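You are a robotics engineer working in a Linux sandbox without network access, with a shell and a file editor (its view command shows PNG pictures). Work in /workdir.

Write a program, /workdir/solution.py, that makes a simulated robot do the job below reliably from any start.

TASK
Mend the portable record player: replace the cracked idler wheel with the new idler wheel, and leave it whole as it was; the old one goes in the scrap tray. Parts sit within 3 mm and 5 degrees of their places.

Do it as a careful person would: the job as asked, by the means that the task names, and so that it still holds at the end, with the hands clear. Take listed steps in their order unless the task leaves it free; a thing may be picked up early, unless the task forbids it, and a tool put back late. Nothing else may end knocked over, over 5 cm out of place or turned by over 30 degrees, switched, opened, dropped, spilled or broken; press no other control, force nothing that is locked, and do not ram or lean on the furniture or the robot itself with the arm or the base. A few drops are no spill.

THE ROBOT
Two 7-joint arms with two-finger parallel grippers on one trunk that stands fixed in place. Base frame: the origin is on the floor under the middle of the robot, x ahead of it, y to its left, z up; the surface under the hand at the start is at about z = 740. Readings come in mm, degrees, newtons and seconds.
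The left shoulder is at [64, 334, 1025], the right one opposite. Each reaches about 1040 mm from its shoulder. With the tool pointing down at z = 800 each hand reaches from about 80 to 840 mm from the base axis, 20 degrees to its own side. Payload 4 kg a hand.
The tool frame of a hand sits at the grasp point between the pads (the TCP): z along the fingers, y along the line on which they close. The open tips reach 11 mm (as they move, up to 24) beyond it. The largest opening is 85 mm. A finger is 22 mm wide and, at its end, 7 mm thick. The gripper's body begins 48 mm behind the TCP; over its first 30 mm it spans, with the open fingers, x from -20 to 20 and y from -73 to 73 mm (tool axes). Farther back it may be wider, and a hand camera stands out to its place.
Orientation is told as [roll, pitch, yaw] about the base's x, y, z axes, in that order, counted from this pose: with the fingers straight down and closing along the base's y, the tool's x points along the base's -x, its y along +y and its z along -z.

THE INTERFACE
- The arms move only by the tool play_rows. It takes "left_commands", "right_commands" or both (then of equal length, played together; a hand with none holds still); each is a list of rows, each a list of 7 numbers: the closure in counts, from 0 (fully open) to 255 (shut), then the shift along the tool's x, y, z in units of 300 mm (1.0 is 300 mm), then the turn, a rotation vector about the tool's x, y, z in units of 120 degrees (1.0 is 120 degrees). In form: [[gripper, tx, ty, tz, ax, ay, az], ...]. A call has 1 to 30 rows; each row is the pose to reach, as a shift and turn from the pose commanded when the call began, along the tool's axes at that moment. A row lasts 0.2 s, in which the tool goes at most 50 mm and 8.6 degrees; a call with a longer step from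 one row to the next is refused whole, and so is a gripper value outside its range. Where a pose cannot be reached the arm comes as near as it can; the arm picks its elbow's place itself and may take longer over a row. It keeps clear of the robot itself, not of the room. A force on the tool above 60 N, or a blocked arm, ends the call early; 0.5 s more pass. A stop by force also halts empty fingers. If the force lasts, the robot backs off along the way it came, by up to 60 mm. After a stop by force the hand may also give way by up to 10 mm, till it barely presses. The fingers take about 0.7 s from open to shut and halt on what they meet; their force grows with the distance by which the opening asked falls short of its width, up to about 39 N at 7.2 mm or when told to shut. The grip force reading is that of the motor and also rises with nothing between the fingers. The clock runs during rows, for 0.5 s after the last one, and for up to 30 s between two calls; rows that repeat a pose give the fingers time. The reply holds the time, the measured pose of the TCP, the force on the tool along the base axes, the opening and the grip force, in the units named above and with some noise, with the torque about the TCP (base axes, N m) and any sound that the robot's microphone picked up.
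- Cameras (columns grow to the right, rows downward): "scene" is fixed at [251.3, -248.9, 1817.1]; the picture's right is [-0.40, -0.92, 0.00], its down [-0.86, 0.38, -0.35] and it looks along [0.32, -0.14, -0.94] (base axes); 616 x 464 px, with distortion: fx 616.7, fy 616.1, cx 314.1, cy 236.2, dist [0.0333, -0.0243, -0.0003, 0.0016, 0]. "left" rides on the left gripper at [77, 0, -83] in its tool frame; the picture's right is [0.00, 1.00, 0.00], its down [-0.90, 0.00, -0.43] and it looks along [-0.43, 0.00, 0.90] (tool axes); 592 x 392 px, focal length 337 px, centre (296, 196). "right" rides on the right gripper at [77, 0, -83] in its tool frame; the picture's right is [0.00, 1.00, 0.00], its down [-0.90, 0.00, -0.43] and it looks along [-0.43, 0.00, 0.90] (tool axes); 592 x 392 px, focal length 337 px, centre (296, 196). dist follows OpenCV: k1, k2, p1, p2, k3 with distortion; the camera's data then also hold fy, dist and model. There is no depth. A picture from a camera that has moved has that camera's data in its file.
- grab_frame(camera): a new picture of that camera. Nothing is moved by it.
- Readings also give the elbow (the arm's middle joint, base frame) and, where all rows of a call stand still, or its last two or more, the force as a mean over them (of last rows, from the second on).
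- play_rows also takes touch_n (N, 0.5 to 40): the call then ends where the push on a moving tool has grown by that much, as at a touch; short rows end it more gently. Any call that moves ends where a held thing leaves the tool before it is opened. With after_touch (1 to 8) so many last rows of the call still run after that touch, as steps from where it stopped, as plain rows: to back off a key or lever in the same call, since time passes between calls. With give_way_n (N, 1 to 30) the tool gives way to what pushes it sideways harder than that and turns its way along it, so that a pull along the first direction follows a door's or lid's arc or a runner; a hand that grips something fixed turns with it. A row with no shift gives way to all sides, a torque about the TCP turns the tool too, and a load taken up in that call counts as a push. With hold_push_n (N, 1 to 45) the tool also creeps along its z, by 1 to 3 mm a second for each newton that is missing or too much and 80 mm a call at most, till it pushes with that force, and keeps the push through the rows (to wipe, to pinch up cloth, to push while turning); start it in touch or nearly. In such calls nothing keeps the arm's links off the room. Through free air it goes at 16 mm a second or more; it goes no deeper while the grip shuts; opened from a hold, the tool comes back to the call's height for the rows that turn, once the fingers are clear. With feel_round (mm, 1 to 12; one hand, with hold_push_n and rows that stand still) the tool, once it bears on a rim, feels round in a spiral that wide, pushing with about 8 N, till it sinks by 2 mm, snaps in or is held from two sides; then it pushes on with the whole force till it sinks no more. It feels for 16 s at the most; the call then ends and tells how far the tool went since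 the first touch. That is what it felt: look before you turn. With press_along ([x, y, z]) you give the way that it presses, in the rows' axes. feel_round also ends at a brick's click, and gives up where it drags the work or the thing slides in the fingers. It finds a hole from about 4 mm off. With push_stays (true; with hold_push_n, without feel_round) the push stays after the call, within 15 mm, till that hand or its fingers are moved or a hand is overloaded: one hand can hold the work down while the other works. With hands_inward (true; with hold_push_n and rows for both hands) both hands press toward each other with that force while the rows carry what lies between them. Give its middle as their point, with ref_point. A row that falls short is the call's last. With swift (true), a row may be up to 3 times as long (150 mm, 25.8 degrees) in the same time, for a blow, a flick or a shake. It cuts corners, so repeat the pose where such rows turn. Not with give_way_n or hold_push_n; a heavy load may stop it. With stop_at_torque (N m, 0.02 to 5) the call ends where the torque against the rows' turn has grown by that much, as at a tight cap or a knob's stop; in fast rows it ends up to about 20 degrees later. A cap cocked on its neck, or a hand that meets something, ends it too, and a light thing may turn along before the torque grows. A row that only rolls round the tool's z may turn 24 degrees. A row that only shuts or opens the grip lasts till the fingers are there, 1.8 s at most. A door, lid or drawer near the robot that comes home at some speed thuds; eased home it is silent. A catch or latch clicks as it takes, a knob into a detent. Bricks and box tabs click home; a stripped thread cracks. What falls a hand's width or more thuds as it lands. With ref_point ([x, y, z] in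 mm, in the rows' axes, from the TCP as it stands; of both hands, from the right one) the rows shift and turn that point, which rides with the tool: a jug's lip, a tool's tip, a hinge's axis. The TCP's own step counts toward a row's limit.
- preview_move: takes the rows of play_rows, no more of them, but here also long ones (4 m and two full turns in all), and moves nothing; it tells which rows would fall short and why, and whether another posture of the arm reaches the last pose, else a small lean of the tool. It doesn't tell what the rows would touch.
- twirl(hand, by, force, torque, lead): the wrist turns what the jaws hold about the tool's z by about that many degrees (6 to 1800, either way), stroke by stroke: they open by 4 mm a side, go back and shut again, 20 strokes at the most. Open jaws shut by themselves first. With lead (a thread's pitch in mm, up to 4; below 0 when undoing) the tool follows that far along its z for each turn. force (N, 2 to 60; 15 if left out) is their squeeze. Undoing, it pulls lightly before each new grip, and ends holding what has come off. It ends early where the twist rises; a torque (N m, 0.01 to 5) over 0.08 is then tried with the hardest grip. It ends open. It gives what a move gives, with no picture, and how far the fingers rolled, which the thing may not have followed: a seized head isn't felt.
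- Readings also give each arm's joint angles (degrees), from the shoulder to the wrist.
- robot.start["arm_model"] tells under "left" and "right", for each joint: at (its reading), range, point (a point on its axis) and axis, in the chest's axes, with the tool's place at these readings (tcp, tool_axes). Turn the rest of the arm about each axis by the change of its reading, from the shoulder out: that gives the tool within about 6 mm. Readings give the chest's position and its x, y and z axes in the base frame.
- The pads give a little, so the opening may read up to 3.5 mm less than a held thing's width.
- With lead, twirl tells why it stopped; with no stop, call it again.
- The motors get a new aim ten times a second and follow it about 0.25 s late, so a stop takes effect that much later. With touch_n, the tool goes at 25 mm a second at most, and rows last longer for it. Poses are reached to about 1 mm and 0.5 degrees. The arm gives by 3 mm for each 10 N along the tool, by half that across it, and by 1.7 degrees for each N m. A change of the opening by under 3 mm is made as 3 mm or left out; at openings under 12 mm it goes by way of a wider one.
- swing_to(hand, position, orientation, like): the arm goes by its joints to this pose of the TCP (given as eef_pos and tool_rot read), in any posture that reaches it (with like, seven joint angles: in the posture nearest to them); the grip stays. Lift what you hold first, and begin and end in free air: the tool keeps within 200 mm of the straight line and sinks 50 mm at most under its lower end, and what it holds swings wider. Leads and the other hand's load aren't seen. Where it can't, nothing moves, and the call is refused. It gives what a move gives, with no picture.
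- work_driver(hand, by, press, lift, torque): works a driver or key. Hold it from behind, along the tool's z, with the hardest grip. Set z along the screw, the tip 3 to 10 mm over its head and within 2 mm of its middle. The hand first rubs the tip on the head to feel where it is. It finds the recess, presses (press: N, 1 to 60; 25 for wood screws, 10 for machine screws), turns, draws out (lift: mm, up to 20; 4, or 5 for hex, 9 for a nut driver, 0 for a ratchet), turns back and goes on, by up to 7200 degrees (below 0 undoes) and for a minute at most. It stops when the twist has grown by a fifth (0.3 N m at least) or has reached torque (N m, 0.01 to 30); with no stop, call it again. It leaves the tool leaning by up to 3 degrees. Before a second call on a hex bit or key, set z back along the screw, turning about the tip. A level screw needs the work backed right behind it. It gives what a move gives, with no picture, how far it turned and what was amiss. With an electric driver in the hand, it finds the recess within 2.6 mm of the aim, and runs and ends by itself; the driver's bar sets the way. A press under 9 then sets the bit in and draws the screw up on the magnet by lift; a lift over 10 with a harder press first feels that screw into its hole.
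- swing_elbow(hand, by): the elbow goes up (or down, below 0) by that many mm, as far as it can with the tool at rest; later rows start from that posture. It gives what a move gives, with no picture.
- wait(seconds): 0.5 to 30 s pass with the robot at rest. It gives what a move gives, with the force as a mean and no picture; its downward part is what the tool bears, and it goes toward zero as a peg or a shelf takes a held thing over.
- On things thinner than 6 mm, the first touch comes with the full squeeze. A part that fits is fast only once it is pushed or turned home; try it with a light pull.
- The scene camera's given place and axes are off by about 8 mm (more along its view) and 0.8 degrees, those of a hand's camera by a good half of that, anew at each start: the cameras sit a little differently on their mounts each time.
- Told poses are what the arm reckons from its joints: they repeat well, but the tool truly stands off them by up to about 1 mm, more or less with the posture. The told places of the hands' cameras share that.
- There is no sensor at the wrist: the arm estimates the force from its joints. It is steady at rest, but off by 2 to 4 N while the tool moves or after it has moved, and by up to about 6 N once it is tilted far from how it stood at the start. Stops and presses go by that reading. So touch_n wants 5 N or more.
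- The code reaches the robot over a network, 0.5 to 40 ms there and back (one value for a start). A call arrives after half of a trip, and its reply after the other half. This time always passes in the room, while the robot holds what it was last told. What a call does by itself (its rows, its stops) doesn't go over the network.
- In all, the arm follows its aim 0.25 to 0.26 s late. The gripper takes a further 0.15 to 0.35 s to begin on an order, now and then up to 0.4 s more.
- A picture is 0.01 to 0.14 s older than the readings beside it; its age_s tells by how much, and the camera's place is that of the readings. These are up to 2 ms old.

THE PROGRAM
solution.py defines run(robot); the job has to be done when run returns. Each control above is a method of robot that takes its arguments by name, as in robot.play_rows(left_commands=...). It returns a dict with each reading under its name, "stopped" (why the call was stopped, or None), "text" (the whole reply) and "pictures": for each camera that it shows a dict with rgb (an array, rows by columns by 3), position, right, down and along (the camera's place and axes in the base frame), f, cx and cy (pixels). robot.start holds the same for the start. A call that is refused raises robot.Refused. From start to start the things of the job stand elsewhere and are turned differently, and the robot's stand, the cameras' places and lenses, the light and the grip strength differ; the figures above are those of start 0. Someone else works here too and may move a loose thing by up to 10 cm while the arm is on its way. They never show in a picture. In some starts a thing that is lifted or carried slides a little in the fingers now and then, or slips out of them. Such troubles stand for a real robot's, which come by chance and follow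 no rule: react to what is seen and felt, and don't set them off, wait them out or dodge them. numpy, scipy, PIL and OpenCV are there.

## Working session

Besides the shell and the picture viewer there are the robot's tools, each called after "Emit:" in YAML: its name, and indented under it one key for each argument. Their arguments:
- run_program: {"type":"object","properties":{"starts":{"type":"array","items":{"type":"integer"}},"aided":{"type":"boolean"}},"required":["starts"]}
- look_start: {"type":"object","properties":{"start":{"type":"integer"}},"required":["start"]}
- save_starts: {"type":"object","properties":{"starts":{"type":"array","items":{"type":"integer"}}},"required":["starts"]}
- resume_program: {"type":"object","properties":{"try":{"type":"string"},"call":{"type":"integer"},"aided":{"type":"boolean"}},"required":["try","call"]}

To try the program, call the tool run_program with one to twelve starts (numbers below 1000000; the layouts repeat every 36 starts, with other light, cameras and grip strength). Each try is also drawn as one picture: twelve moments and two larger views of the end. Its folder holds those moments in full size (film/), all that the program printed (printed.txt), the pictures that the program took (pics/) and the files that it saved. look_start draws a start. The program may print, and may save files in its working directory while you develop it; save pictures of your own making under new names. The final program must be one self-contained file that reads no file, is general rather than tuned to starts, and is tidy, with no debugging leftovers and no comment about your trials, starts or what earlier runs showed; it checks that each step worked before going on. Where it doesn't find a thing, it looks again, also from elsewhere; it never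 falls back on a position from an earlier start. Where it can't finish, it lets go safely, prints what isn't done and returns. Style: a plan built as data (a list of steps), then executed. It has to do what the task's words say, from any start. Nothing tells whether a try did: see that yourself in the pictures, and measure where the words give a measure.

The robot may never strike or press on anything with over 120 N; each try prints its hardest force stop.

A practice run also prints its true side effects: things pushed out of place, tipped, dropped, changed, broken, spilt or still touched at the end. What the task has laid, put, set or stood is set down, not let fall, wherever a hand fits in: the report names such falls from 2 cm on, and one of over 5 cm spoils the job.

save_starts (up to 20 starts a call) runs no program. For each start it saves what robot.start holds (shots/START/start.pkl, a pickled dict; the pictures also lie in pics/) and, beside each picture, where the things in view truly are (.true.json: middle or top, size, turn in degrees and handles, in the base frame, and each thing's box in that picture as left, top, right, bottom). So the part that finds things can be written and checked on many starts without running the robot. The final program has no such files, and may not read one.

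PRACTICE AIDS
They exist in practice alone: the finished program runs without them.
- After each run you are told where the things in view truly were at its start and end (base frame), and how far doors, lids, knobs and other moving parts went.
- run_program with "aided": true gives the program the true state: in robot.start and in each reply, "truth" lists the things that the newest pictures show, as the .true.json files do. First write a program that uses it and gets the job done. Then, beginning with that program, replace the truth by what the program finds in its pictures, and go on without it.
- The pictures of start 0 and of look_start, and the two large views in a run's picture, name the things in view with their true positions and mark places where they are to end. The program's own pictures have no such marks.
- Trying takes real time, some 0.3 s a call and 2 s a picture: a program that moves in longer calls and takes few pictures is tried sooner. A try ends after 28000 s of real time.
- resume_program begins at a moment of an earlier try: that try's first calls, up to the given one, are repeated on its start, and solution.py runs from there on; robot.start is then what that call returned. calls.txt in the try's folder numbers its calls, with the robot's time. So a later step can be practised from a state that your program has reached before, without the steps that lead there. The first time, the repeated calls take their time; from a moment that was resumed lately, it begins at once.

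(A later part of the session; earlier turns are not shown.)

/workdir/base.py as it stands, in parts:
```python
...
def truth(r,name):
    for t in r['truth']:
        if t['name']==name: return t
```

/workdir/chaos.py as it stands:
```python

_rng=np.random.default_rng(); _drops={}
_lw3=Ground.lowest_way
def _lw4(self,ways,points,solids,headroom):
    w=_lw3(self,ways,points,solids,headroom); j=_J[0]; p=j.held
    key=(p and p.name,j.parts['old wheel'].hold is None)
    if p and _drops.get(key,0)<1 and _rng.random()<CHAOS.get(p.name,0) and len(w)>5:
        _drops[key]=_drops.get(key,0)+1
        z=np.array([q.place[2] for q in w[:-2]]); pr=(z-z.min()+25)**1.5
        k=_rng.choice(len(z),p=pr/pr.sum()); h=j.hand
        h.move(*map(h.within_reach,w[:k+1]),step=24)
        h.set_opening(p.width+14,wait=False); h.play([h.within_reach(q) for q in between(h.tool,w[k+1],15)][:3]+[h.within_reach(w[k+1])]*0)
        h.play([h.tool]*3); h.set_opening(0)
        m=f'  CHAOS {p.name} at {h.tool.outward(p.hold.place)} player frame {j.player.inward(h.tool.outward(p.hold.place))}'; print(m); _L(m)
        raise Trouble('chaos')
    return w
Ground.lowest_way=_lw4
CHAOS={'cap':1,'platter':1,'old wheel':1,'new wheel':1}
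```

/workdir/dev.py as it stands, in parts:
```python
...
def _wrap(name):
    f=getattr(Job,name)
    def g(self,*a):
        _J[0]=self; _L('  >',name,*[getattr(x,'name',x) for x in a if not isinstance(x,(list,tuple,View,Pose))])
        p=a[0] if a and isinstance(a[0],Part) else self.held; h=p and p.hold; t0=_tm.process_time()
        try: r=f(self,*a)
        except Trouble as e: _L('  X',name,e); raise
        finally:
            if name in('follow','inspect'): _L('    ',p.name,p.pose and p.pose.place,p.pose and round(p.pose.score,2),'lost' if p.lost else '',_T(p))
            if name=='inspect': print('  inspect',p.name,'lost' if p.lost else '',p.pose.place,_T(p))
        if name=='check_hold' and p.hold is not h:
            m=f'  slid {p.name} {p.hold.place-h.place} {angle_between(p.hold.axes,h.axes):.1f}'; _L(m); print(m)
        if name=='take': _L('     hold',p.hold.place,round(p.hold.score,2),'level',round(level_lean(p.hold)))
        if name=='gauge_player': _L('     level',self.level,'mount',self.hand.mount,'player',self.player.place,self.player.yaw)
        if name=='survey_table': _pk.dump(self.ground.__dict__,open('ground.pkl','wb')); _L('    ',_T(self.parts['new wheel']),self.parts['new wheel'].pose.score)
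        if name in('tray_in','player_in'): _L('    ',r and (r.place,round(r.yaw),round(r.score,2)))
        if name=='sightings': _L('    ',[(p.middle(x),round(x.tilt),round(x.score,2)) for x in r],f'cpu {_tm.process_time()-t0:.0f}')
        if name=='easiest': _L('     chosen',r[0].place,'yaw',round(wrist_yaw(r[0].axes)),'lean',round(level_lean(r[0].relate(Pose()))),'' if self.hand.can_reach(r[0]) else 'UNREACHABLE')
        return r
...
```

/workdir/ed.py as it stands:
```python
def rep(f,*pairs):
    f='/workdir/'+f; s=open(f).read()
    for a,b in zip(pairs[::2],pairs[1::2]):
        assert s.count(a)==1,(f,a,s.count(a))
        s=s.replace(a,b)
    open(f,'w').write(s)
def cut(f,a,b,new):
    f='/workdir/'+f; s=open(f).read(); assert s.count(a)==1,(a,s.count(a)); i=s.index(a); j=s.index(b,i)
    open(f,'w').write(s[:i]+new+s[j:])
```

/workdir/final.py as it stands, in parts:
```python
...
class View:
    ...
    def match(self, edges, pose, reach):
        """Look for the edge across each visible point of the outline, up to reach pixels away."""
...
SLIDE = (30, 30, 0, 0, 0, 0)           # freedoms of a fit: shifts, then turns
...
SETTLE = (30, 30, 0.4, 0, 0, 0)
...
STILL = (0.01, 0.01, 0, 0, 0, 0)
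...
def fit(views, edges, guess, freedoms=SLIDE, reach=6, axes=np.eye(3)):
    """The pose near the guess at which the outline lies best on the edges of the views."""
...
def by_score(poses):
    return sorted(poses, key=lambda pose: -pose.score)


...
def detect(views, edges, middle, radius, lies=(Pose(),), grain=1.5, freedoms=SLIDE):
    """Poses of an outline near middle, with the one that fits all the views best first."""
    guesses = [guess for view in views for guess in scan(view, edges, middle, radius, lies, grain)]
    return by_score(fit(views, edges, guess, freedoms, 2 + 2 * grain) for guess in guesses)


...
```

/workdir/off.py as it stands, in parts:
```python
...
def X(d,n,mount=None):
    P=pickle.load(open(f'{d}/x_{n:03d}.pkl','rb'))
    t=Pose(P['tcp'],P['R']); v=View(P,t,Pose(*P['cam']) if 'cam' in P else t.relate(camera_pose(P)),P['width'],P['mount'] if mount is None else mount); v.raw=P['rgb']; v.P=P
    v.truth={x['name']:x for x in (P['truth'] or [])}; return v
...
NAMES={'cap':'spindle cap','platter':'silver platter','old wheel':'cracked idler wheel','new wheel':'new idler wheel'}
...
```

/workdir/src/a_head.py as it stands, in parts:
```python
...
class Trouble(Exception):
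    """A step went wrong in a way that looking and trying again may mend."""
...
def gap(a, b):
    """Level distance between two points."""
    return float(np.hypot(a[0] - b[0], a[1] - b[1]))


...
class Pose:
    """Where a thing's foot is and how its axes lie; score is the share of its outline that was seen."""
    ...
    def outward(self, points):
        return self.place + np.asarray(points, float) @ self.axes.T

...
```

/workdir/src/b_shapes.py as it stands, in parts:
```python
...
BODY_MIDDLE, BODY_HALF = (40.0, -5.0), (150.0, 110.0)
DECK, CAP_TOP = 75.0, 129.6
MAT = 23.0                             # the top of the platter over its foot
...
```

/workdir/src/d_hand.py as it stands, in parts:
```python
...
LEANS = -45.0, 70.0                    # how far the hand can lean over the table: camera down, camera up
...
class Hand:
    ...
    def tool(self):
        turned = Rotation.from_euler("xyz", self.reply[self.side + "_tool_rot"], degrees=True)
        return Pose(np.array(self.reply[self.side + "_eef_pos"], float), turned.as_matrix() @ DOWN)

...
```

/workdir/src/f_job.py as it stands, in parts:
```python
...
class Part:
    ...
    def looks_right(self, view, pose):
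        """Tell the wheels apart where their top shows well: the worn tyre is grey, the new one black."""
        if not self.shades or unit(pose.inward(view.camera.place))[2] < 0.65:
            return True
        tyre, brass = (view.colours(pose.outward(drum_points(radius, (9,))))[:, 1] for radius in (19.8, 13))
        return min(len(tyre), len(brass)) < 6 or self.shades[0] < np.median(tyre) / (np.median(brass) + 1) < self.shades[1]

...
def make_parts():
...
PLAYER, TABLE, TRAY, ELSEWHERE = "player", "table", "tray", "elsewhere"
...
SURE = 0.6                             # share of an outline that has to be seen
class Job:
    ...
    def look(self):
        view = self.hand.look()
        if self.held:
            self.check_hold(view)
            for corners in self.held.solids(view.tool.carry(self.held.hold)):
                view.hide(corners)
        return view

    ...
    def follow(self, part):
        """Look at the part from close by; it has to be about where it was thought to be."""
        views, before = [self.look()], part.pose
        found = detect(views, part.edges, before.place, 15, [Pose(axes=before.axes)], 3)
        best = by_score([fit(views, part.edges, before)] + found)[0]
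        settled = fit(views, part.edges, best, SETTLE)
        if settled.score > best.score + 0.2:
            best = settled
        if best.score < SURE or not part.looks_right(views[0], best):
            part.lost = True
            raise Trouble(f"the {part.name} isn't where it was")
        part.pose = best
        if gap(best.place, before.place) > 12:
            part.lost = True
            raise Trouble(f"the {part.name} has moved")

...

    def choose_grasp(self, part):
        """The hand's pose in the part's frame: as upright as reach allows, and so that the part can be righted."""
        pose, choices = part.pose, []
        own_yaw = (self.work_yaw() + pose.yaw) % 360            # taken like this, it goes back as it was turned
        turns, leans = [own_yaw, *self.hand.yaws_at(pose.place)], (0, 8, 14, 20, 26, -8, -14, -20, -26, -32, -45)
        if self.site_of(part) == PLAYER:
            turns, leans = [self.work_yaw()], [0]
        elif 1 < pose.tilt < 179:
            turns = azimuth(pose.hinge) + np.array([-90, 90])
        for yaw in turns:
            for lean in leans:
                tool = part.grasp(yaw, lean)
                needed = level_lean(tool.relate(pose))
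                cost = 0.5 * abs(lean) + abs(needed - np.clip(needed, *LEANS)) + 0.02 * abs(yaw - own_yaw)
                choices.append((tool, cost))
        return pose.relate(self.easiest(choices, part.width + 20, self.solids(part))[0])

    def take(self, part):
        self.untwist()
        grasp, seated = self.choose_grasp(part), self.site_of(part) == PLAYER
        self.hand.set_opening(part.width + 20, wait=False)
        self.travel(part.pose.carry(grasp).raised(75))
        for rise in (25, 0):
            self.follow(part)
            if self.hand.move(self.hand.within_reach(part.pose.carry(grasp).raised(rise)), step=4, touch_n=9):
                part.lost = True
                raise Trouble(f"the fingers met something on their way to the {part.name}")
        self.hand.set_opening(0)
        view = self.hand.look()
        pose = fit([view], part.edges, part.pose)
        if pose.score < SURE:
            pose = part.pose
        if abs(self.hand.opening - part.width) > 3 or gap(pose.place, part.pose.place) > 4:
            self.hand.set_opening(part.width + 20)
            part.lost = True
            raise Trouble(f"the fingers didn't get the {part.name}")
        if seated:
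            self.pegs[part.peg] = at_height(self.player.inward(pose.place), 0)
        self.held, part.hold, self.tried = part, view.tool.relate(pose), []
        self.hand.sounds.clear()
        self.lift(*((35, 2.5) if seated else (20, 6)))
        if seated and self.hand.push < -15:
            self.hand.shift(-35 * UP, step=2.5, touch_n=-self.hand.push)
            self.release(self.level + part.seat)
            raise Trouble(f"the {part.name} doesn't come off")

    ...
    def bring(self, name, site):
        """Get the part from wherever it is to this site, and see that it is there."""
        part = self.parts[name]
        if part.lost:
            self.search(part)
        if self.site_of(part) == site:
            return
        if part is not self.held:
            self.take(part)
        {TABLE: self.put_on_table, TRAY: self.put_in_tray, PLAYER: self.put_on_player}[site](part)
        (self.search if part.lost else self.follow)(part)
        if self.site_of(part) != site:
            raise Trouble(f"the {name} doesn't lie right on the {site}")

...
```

View /tmp/b.png

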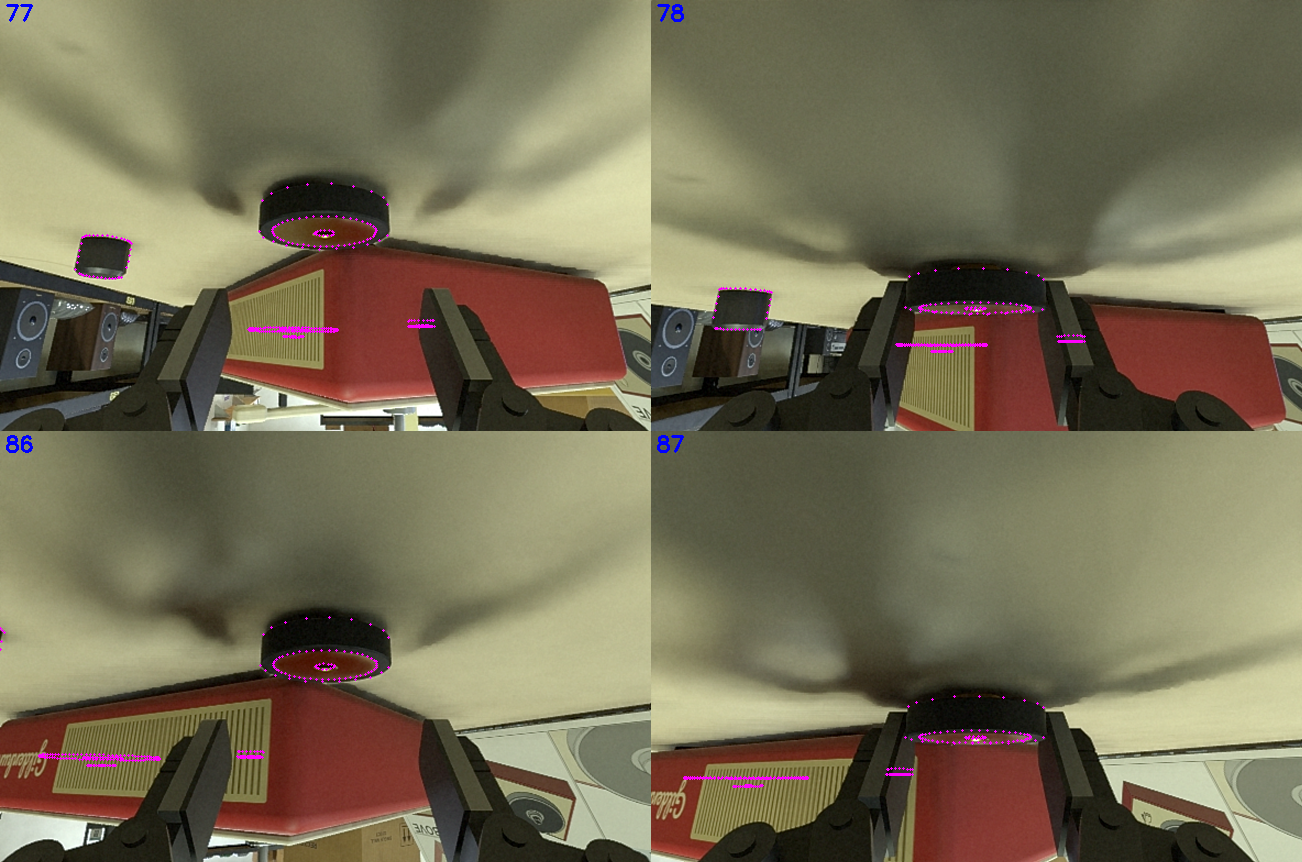

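View /tmp/a.png

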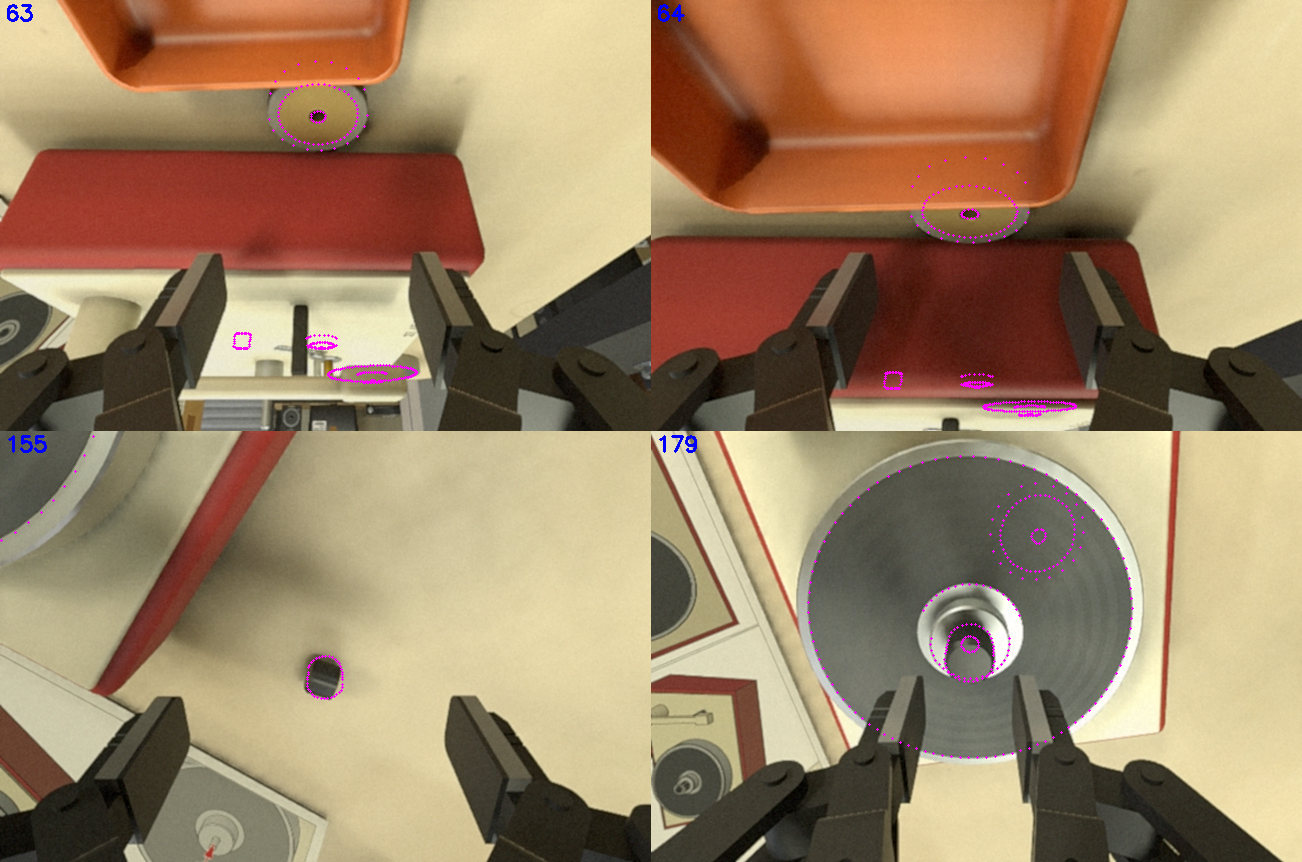

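```bash
cd /workdir && cat > t19.py <<'E'
from off import *
P=make_parts()
def looks(d):
    L=open(d+'/log.txt').read().split('\n'); out=[]; ctx=None
    for i,l in enumerate(L):
        if l.startswith('  > '): ctx=l[4:].strip(); k=0
        m=re.match(r'      look (\d+)',l)
        if m: out.append((int(m.group(1)),ctx,k,L[i+1])); k+=1
    return out
if __name__=='__main__':
  for d in sorted(glob.glob('runs/01[589]*')):
    s=''
    for n,ctx,k,nxt in looks(d):
        if ctx and ctx.startswith('follow ') and k==1:
            name=ctx[7:]; p=P[name]; v=X(d,n); pose=Pose(*v.P['parts'][name]); t=v.truth.get(NAMES[name])
            r=[fit([v],p.edges,pose,f) for f in (SLIDE,(30,30,.2,0,0,0),SETTLE)]
            s+=f"  {name[:3]} t{pose.tilt:.0f} "+' '.join(f"{gap(q.place,pose.place):.1f}/{q.place[2]-pose.place[2]:+.1f}/{q.score:.2f}" for q in r)+'\n'
    print(d); print(s,end='')
E
python3 t19.py | head -120
```

```text
runs/015_start15
  cap t0 0.3/+0.0/0.35 0.3/-0.0/0.35 0.3/-0.0/0.35
  pla t0 0.1/+0.0/0.90 0.1/+0.1/0.90 0.1/+0.2/0.90
  old t0 0.4/+0.0/0.93 0.4/+0.0/0.93 0.4/+0.0/0.93
  new t0 0.2/+0.0/1.00 0.1/+0.2/1.00 0.3/+0.5/1.00
  pla t0 0.3/+0.0/0.92 0.3/+0.4/1.00 0.3/+0.4/1.00
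  cap t0 0.4/+0.0/1.00 0.3/+0.1/1.00 0.3/+0.2/1.00
runs/015_start7
  cap t0 0.1/+0.0/0.45 0.1/+0.0/0.45 0.1/+0.0/0.45
  pla t0 0.4/+0.0/0.90 0.4/+0.2/0.91 0.4/+0.3/0.92
  old t0 0.6/+0.0/0.91 0.6/+0.0/0.91 0.6/+0.0/0.89
  new t0 0.3/+0.0/0.99 0.4/+0.2/0.99 0.6/+0.4/0.99
  pla t0 0.1/+0.0/0.97 0.2/+0.1/0.98 0.2/+0.2/0.98
  pla t0 0.3/+0.0/0.94 0.3/+0.2/0.97 0.3/+0.2/0.97
  cap t0 0.3/+0.0/0.95 0.3/+0.0/0.95 0.3/+0.2/0.95
runs/018_start19
  cap t0 0.3/+0.0/0.52 0.3/+0.0/0.52 0.3/+0.0/0.52
  pla t0 0.5/+0.0/0.95 0.5/+0.2/0.95 0.5/+0.2/0.95
  old t0 0.7/+0.0/0.89 0.7/-0.1/0.89 0.7/-0.2/0.89
  new t0 0.5/+0.0/0.97 0.6/+0.1/0.97 0.7/+0.3/0.96
  pla t0 0.2/+0.0/1.00 0.3/+0.2/1.00 0.3/+0.2/1.00
  cap t0 1.2/+0.0/0.75 1.2/+0.0/0.75 1.2/+0.1/0.75
runs/018_start20
  cap t0 0.5/+0.0/0.55 0.5/+0.0/0.55 0.5/+0.0/0.55
  pla t0 0.2/+0.0/0.95 0.2/+0.0/0.95 0.2/+0.0/0.95
  old t0 0.4/+0.0/0.97 0.4/-0.0/0.97 0.4/-0.1/0.97
  new t0 0.2/+0.0/1.00 0.1/+0.1/1.00 0.1/+0.3/1.00
  pla t0 0.3/+0.0/0.98 0.3/-0.0/0.98 0.3/-0.0/0.98
  cap t0 0.5/+0.0/1.00 0.5/+0.0/1.00 0.5/+0.1/1.00
runs/018_start21
  cap t0 0.2/+0.0/0.33 0.2/+0.0/0.33 0.1/+0.0/0.33
  pla t0 0.4/+0.0/0.92 0.3/+0.2/0.93 0.3/+0.3/0.93
  old t0 0.1/+0.0/0.91 0.2/-0.0/0.91 0.2/-0.0/0.91
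  new t0 0.1/+0.0/0.97 0.3/+0.2/0.97 0.5/+0.5/0.97
  pla t0 0.5/+0.0/0.90 0.5/+0.4/0.99 0.5/+0.5/0.99
  cap t0 0.4/+0.0/0.90 0.4/+0.1/0.90 0.4/+0.3/0.95
runs/018_start22
  cap t0 0.1/+0.0/0.62 0.1/+0.0/0.62 0.2/+0.1/0.62
  pla t0 0.1/+0.0/0.94 0.2/+0.1/0.94 0.2/+0.1/0.94
  old t0 0.6/+0.0/0.92 0.6/-0.0/0.92 0.6/-0.1/0.92
  new t0 1.2/+0.0/1.00 1.1/+0.2/1.00 1.0/+0.4/1.00
  pla t0 0.1/+0.0/0.95 0.2/+0.3/1.00 0.2/+0.4/1.00
  cap t0 0.6/+0.0/1.00 0.6/+0.1/1.00 0.6/+0.2/1.00
runs/018_start23
  cap t0 0.2/+0.0/0.52 0.2/+0.0/0.52 0.2/+0.1/0.52
  pla t0 0.8/+0.0/0.73 0.7/+0.4/0.92 0.7/+0.4/0.93
  old t0 0.3/+0.0/0.92 0.3/-0.0/0.92 0.3/-0.0/0.92
  new t0 0.6/+0.0/0.95 0.5/+0.3/0.95 0.5/+0.8/0.95
  pla t0 0.8/+0.0/0.92 0.8/+0.3/0.97 0.8/+0.3/1.00
  cap t0 1.5/+0.0/0.81 1.4/+0.1/0.86 1.2/+0.3/0.86
runs/018_start24
  cap t0 0.3/+0.0/0.57 0.3/+0.0/0.57 0.3/+0.0/0.57
  pla t0 0.3/+0.0/0.80 0.3/+0.4/0.90 0.3/+0.4/0.90
  old t0 0.2/+0.0/0.93 0.2/-0.0/0.93 0.2/-0.1/0.93
  new t0 0.1/+0.0/1.00 0.2/+0.3/1.00 0.5/+0.6/1.00
  pla t0 0.4/+0.0/0.93 0.4/+0.2/0.99 0.4/+0.2/0.99
  cap t0 0.3/+0.0/0.81 0.3/+0.0/0.81 0.3/+0.1/0.81
runs/018_start25
  cap t0 0.3/+0.0/0.45 0.3/+0.0/0.45 0.3/+0.0/0.45
  pla t0 0.1/+0.0/0.91 0.1/+0.0/0.91 0.1/+0.0/0.91
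  pla t0 0.3/+0.0/0.90 0.3/+0.1/0.89 0.3/+0.1/0.89
  old t0 0.1/+0.0/0.93 0.1/-0.0/0.93 0.1/-0.1/0.93
  new t0 0.4/+0.0/0.99 0.3/+0.3/0.99 0.2/+0.6/0.99
  pla t0 0.4/+0.0/0.96 0.4/+0.2/0.99 0.4/+0.2/0.99
  cap t0 0.0/+0.0/0.95 0.1/+0.0/0.95 0.1/+0.2/0.95
runs/019_start16
  cap t0 0.3/+0.0/0.33 0.3/-0.0/0.33 0.3/-0.0/0.33
  cap t90 0.4/+0.0/1.00 0.4/-0.0/1.00 0.5/-0.0/1.00
  pla t0 0.0/+0.0/0.89 0.0/+0.3/0.94 0.0/+0.4/0.94
  pla t26 0.5/+0.0/0.95 0.5/+0.1/0.95 0.4/+0.1/0.95
  old t0 0.4/+0.0/0.95 0.4/+0.0/0.95 0.4/+0.0/0.95
  old t180 0.8/+0.0/0.58 0.8/+0.1/0.58 0.8/+0.3/0.58
  new t0 0.6/+0.0/1.00 0.5/+0.2/1.00 0.4/+0.8/1.00
  new t180 5.3/+0.0/0.43 4.9/+0.1/0.47 1.1/+1.0/0.55
  new t0 0.4/+0.0/0.74 0.4/+0.3/0.84 0.6/+1.0/1.00
  pla t0 0.2/+0.0/0.85 0.3/+0.4/0.99 0.2/+0.5/0.99
  pla t29 0.4/+0.0/0.88 0.5/+0.3/0.90 0.5/+0.3/0.91
  cap t0 0.5/+0.0/0.85 0.5/+0.0/0.85 0.5/+0.1/0.85
  cap t180 1.4/+0.0/0.75 0.9/+0.2/0.81 0.7/+0.4/0.81
  cap t91 0.5/+0.0/1.00 0.5/-0.0/1.00 0.4/-0.1/1.00
  cap t0 0.1/+0.0/0.95 0.1/+0.0/0.95 0.1/+0.1/0.95
runs/019_start18
  cap t0 0.5/+0.0/0.80 0.4/+0.1/0.80 0.3/+0.2/0.80
  cap t0 0.5/+0.0/0.82 0.5/+0.0/0.82 0.5/+0.0/0.82
  pla t0 0.6/+0.0/0.93 0.6/+0.2/0.93 0.6/+0.2/0.93
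  pla t10 0.4/+0.0/1.00 0.4/+0.1/1.00 0.4/+0.2/1.00
  old t0 0.4/+0.0/0.92 0.4/-0.1/0.92 0.4/-0.2/0.92
  old t180 0.6/+0.0/0.87 0.5/+0.1/0.87 0.3/+0.3/0.87
  new t0 0.3/+0.0/0.99 0.1/+0.2/0.99 0.1/+0.5/0.99
  new t180 4.5/+0.0/0.65 0.4/+0.4/0.71 1.2/+0.6/0.73
  new t180 5.2/+0.0/0.65 1.4/+0.4/0.71 0.5/+0.6/0.73
  new t180 0.2/+0.0/0.99 0.5/+0.2/0.95 0.8/+0.3/0.93
  new t90 0.4/+0.0/1.00 0.4/-0.0/1.00 0.3/-0.0/1.00
  new t0 0.5/+0.0/0.99 0.5/+0.2/0.99 0.5/+0.3/0.99
  pla t0 1.6/+0.0/0.97 1.6/+0.1/1.00 1.6/+0.2/1.00
  pla t26 0.3/+0.0/0.68 0.5/+0.5/0.98 0.5/+0.6/1.00
  cap t0 0.9/+0.0/0.95 0.8/+0.1/0.95 0.8/+0.2/0.95
  cap t0 0.3/+0.0/0.95 0.3/+0.0/0.95 0.3/+0.0/0.95
runs/019_start55
  cap t0 0.3/+0.0/0.45 0.3/-0.0/0.45 0.3/-0.0/0.45
  cap t180 0.9/+0.0/0.84 0.8/+0.0/0.84 0.7/+0.1/0.81
  cap t90 0.4/+0.0/1.00 0.4/+0.0/1.00 0.3/+0.1/1.00
  pla t0 0.6/+0.0/0.94 0.6/+0.2/0.95 0.6/+0.2/0.95
  pla t30 0.4/+0.0/0.71 0.4/+0.6/0.91 0.4/+0.7/0.92
  old t0 0.4/+0.0/0.95 0.4/-0.0/0.95 0.5/-0.0/0.95
  old t0 0.2/+0.0/0.97 0.2/+0.0/0.97 0.2/+0.1/0.97
  new t0 0.2/+0.0/1.00 0.1/+0.2/1.00 0.1/+0.4/1.00
  new t0 1.0/+0.0/1.00 1.0/-0.0/1.00 1.0/-0.1/1.00
  pla t0 0.5/+0.0/0.99 0.5/+0.1/1.00 0.5/+0.1/1.00
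  pla t18 0.1/+0.0/0.99 0.1/+0.3/1.00 0.1/+0.3/1.00
  cap t0 0.2/+0.0/1.00 0.2/+0.0/1.00 0.1/+0.2/1.00
  cap t0 0.8/+0.0/0.85 0.8/+0.0/0.85 0.8/+0.1/0.85
runs/019_start56
  cap t0 0.3/+0.0/0.65 0.2/+0.0/0.75 0.1/+0.2/0.70
  cap t0 0.7/+0.0/1.00 0.7/+0.0/1.00 0.7/+0.0/1.00
  pla t0 0.2/+0.0/0.95 0.2/+0.0/0.95 0.2/+0.0/0.95
  pla t17 0.6/+0.0/1.00 0.6/+0.2/1.00 0.6/+0.2/1.00
  old t0 0.1/+0.0/0.91 0.2/-0.1/0.92 0.3/-0.3/0.92
  old t180 2.2/+0.0/0.56 1.9/+0.1/0.54 1.4/+0.1/0.54
  new t0 0.4/+0.0/0.97 0.4/+0.2/0.97 0.4/+0.4/0.99
```

```bash
cd /workdir && cat > t20.py <<'E'
from t19 import *
T=[]
for d in sorted(glob.glob('runs/01[23589]*')):
    L=looks(d); s=''
    for n,ctx,k,nxt in L:
        if ctx in('follow cap','follow platter') and k==0:
            v=X(d,n); pl=Pose(*v.P['player']); seat=Pose(pl.outward([0,0,113]))
            if gap(v.tool.place,seat.place)>8: continue
            t=v.truth.get('spindle cap'); there=t is not None and gap(t['centre'],seat.place)<4
            p=P['cap']; best=by_score([fit([v],p.edges,seat)]+detect([v],p.edges,seat.place,15,[Pose()],3))[0]
            near=fit([v],p.edges,seat,STILL,3)
            s+=f" {'T' if there else 'f'}{v.tool.place[2]-pl.place[2]:.0f}:{best.score:.2f}/{near.score:.2f}/{gap(best.place,seat.place):.0f}"
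    print(d[5:],s)
E
python3 t20.py
```

```text
012_start14  T213:0.90/0.90/0 T165:0.72/0.60/1 f198:0.30/0.00/17 f151:0.23/0.00/16 f165:0.40/0.00/18 T180:0.82/0.45/1 T194:0.85/0.80/0 T194:0.85/0.80/0
012_start2  T213:1.00/1.00/0 T165:0.97/0.85/0 f200:0.30/0.00/13 f150:0.23/0.00/16 f165:0.30/0.03/18 T181:0.97/0.60/1 T196:0.95/0.95/0 T196:0.93/0.95/0
012_start4  T213:0.85/0.85/0 T166:0.82/0.68/1 f199:0.35/0.03/14 f150:0.25/0.00/17 f166:0.30/0.00/16 T180:0.78/0.50/1 T195:0.85/0.85/0 T195:0.88/0.88/0
013_start0  T213:0.82/0.85/0 T165:0.80/0.82/0 f200:0.33/0.07/13 f150:0.23/0.00/16 f164:0.25/0.00/18 T183:0.72/0.47/1 T195:0.90/0.90/0 T195:0.88/0.88/0
013_start1  T213:1.00/1.00/0 T165:0.78/0.80/0 f201:0.33/0.00/15 f150:0.15/0.00/16 f169:0.28/0.00/18 T182:0.90/0.45/1 T195:0.93/0.35/1 T195:0.90/0.35/1
013_start10  T214:0.90/0.90/0 T164:0.95/0.93/0 f199:0.35/0.00/16 f150:0.33/0.00/16 f165:0.38/0.00/11 T180:1.00/0.82/1 T194:1.00/0.90/1 T194:1.00/0.93/1
013_start11  T213:0.85/0.82/0 T165:0.65/0.57/0 f199:0.23/0.00/12 f150:0.30/0.00/16 f165:0.23/0.00/17 T181:0.72/0.53/1 T194:0.75/0.72/0 T194:0.72/0.70/0
013_start12  T214:0.82/0.85/0 T165:0.72/0.70/1 f199:0.33/0.00/14 f150:0.23/0.00/14 f165:0.35/0.00/16 T180:0.75/0.53/1 T194:0.78/0.75/0 T194:0.75/0.75/0
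013_start13  T213:0.93/0.90/0 T165:0.85/0.88/0 f198:0.30/0.00/14 f150:0.25/0.00/16 f166:0.33/0.00/16 T180:0.88/0.65/1 T194:0.90/0.95/0 T194:0.93/0.93/0
013_start3  T213:1.00/0.97/0 T165:0.97/0.95/0 f199:0.40/0.05/11 f150:0.30/0.00/16 f201:0.47/0.05/11 f150:0.40/0.00/16 f164:0.33/0.03/18 T180:0.97/0.72/1 T196:1.00/1.00/0 T196:0.97/1.00/0
013_start5  T213:0.82/0.82/0 T165:0.78/0.65/1 f201:0.38/0.00/15 f150:0.17/0.00/15 f165:0.38/0.00/16 T181:0.75/0.45/2 T195:0.78/0.78/1 T195:0.75/0.78/1
013_start6  T213:0.82/0.82/0 T165:0.72/0.75/0 f201:0.40/0.00/14 f150:0.15/0.00/16 f165:0.33/0.00/17 T181:0.78/0.42/2 T196:0.78/0.78/0 T196:0.82/0.75/0
013_start7  T213:0.88/0.90/0 T165:0.82/0.85/0 f200:0.25/0.00/14 f149:0.35/0.00/18 f165:0.28/0.00/16
013_start8  T213:0.90/0.88/0 T164:1.00/0.80/1 f200:0.50/0.05/16 f150:0.40/0.00/14 f164:0.38/0.00/13 T181:0.97/0.97/0 T195:0.95/0.85/1 T195:0.95/0.85/1
013_start9  T213:0.88/0.88/0 T165:0.88/0.82/0 f201:0.35/0.03/15 f150:0.25/0.00/17 f165:0.35/0.03/18 T181:0.80/0.53/1 T195:0.88/0.90/0 T195:0.93/0.90/0
015_start15  T214:0.88/0.88/0 T164:0.75/0.72/0 f200:0.45/0.00/15 f150:0.35/0.00/12 f165:0.30/0.00/15 T181:0.70/0.42/1 T195:0.85/0.68/0 T195:0.82/0.70/0
015_start7  T213:0.93/0.90/0 T165:0.85/0.68/0 f200:0.30/0.00/14 f149:0.30/0.00/17 f167:0.25/0.00/16 T181:0.68/0.70/0 T194:0.82/0.85/0 T194:0.85/0.88/0
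018_start19  T213:1.00/0.97/0 T165:1.00/1.00/0 f199:0.45/0.00/15 f150:0.30/0.00/16 f165:0.38/0.00/17 T181:0.80/0.68/1 T195:0.93/0.90/0 T195:0.93/0.93/0
018_start20  T214:0.97/0.97/0 T164:0.95/0.90/0 f200:0.42/0.12/11 f150:0.33/0.00/16 f165:0.30/0.03/17 T181:0.85/0.80/0 T195:0.90/0.85/0 T195:0.90/0.85/0
018_start21  T213:1.00/1.00/0 T164:1.00/0.95/0 f199:0.30/0.00/15 f150:0.25/0.00/17 f164:0.23/0.00/19 T180:0.90/0.60/1 T195:1.00/0.42/1 T195:1.00/0.42/1
018_start22  T213:1.00/1.00/0 T165:1.00/0.72/0 f200:0.40/0.00/11 f150:0.25/0.00/16 f165:0.30/0.05/16 T181:0.80/0.65/1 T195:0.90/0.93/0 T195:0.97/0.97/0
018_start23  T214:0.88/0.88/0 T164:0.88/0.72/0 f200:0.38/0.00/14 f149:0.23/0.00/17 f165:0.12/0.00/19 T182:0.75/0.20/1 T195:0.88/0.55/1 T195:0.88/0.65/1
018_start24  T214:0.90/0.88/0 T164:0.82/0.70/0 f200:0.40/0.00/16 f150:0.28/0.00/17 T180:0.75/0.07/1 T195:0.78/0.20/1 T195:0.75/0.28/1
018_start25  T214:0.97/0.97/0 T165:0.95/0.85/0 f200:0.35/0.00/14 f150:0.30/0.00/18 f199:0.38/0.03/14 f150:0.38/0.03/17 f165:0.42/0.03/16 T189:0.72/0.62/1 T194:0.88/0.90/0 T194:0.93/0.93/0
019_start16  T213:0.88/0.88/0 T164:0.78/0.80/0 f200:0.40/0.00/11 f150:0.33/0.00/16 f166:0.33/0.00/15 T180:0.68/0.62/1 T195:0.85/0.80/0 T195:0.82/0.80/0
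019_start18  T214:1.00/1.00/0 T165:0.97/0.97/0 f200:0.42/0.00/17 f150:0.23/0.00/16 f165:0.40/0.00/19 T182:0.88/0.53/1 T195:0.93/0.93/0 T195:1.00/0.95/0
019_start55  T214:1.00/0.95/0 T164:0.97/0.90/0 f199:0.35/0.03/16 f150:0.20/0.00/16 f165:0.33/0.03/19 T181:0.80/0.23/1 T196:0.88/0.10/1 T196:0.90/0.17/1
019_start56  T214:1.00/0.97/0 T165:0.78/0.82/0 f199:0.25/0.00/14 f150:0.33/0.00/16 f166:0.33/0.00/15 T180:0.82/0.70/1 T196:0.88/0.88/0 T196:0.82/0.82/0
```

```bash
cd /workdir && cat > /tmp/p.py <<'E'
from ed import *
rep('src/b_shapes.py','DECK, CAP_TOP = 75.0, 129.6','DECK, CAP_TOP = 73.5, 129.6')
cut('src/f_job.py','''        views, before = [self.look()], part.pose
''','''        part.pose = best
''','''        views, before = [self.look()], part.pose
        found = detect(views, part.edges, before.place, 15, [Pose(axes=before.axes)], 3) + [fit(views, part.edges, before)]
        for pose in found:
            pose.score += 0.15 * (gap(pose.place, before.place) < 3)           # what is expected needs less proof
        best = by_score(found)[0]
        settled = fit(views, part.edges, best, SETTLE)
        if settled.score > best.score + 0.1:
            best = settled
        if best.score < SURE or not part.looks_right(views[0], best):
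            part.lost = True
            raise Trouble(f"the {part.name} isn't where it was")
''')
rep('src/f_job.py','pose = fit([view], part.edges, part.pose)\n','pose = fit([view], part.edges, part.pose, SETTLE)\n',
'''    def choose_grasp(self, part):
        """The hand's pose in the part's frame: as upright as reach allows, and so that the part can be righted."""''',
'''    def choose_grasp(self, part, righting):
        """The hand's pose in the part's frame: as upright as reach allows, or so that the part can be righted."""''',
'cost = 0.5 * abs(lean) + abs(needed - np.clip(needed, *LEANS)) + 0.02 * abs(yaw - own_yaw)','cost = 0.5 * abs(lean) + righting * abs(needed - np.clip(needed, *LEANS)) + 0.02 * abs(yaw - own_yaw)',
'def take(self, part):','def take(self, part, righting):','self.choose_grasp(part),','self.choose_grasp(part, righting),',
'self.take(part)\n','self.take(part, righting=site != TRAY)\n')
rep('dev.py','def g(self,*a):','def g(self,*a,**kw):','r=f(self,*a)','r=f(self,*a,**kw)')
E
python3 -c "exec(open('/tmp/p.py').read())" && ./mk.sh chaos.py
```

```text
1356 final.py
```

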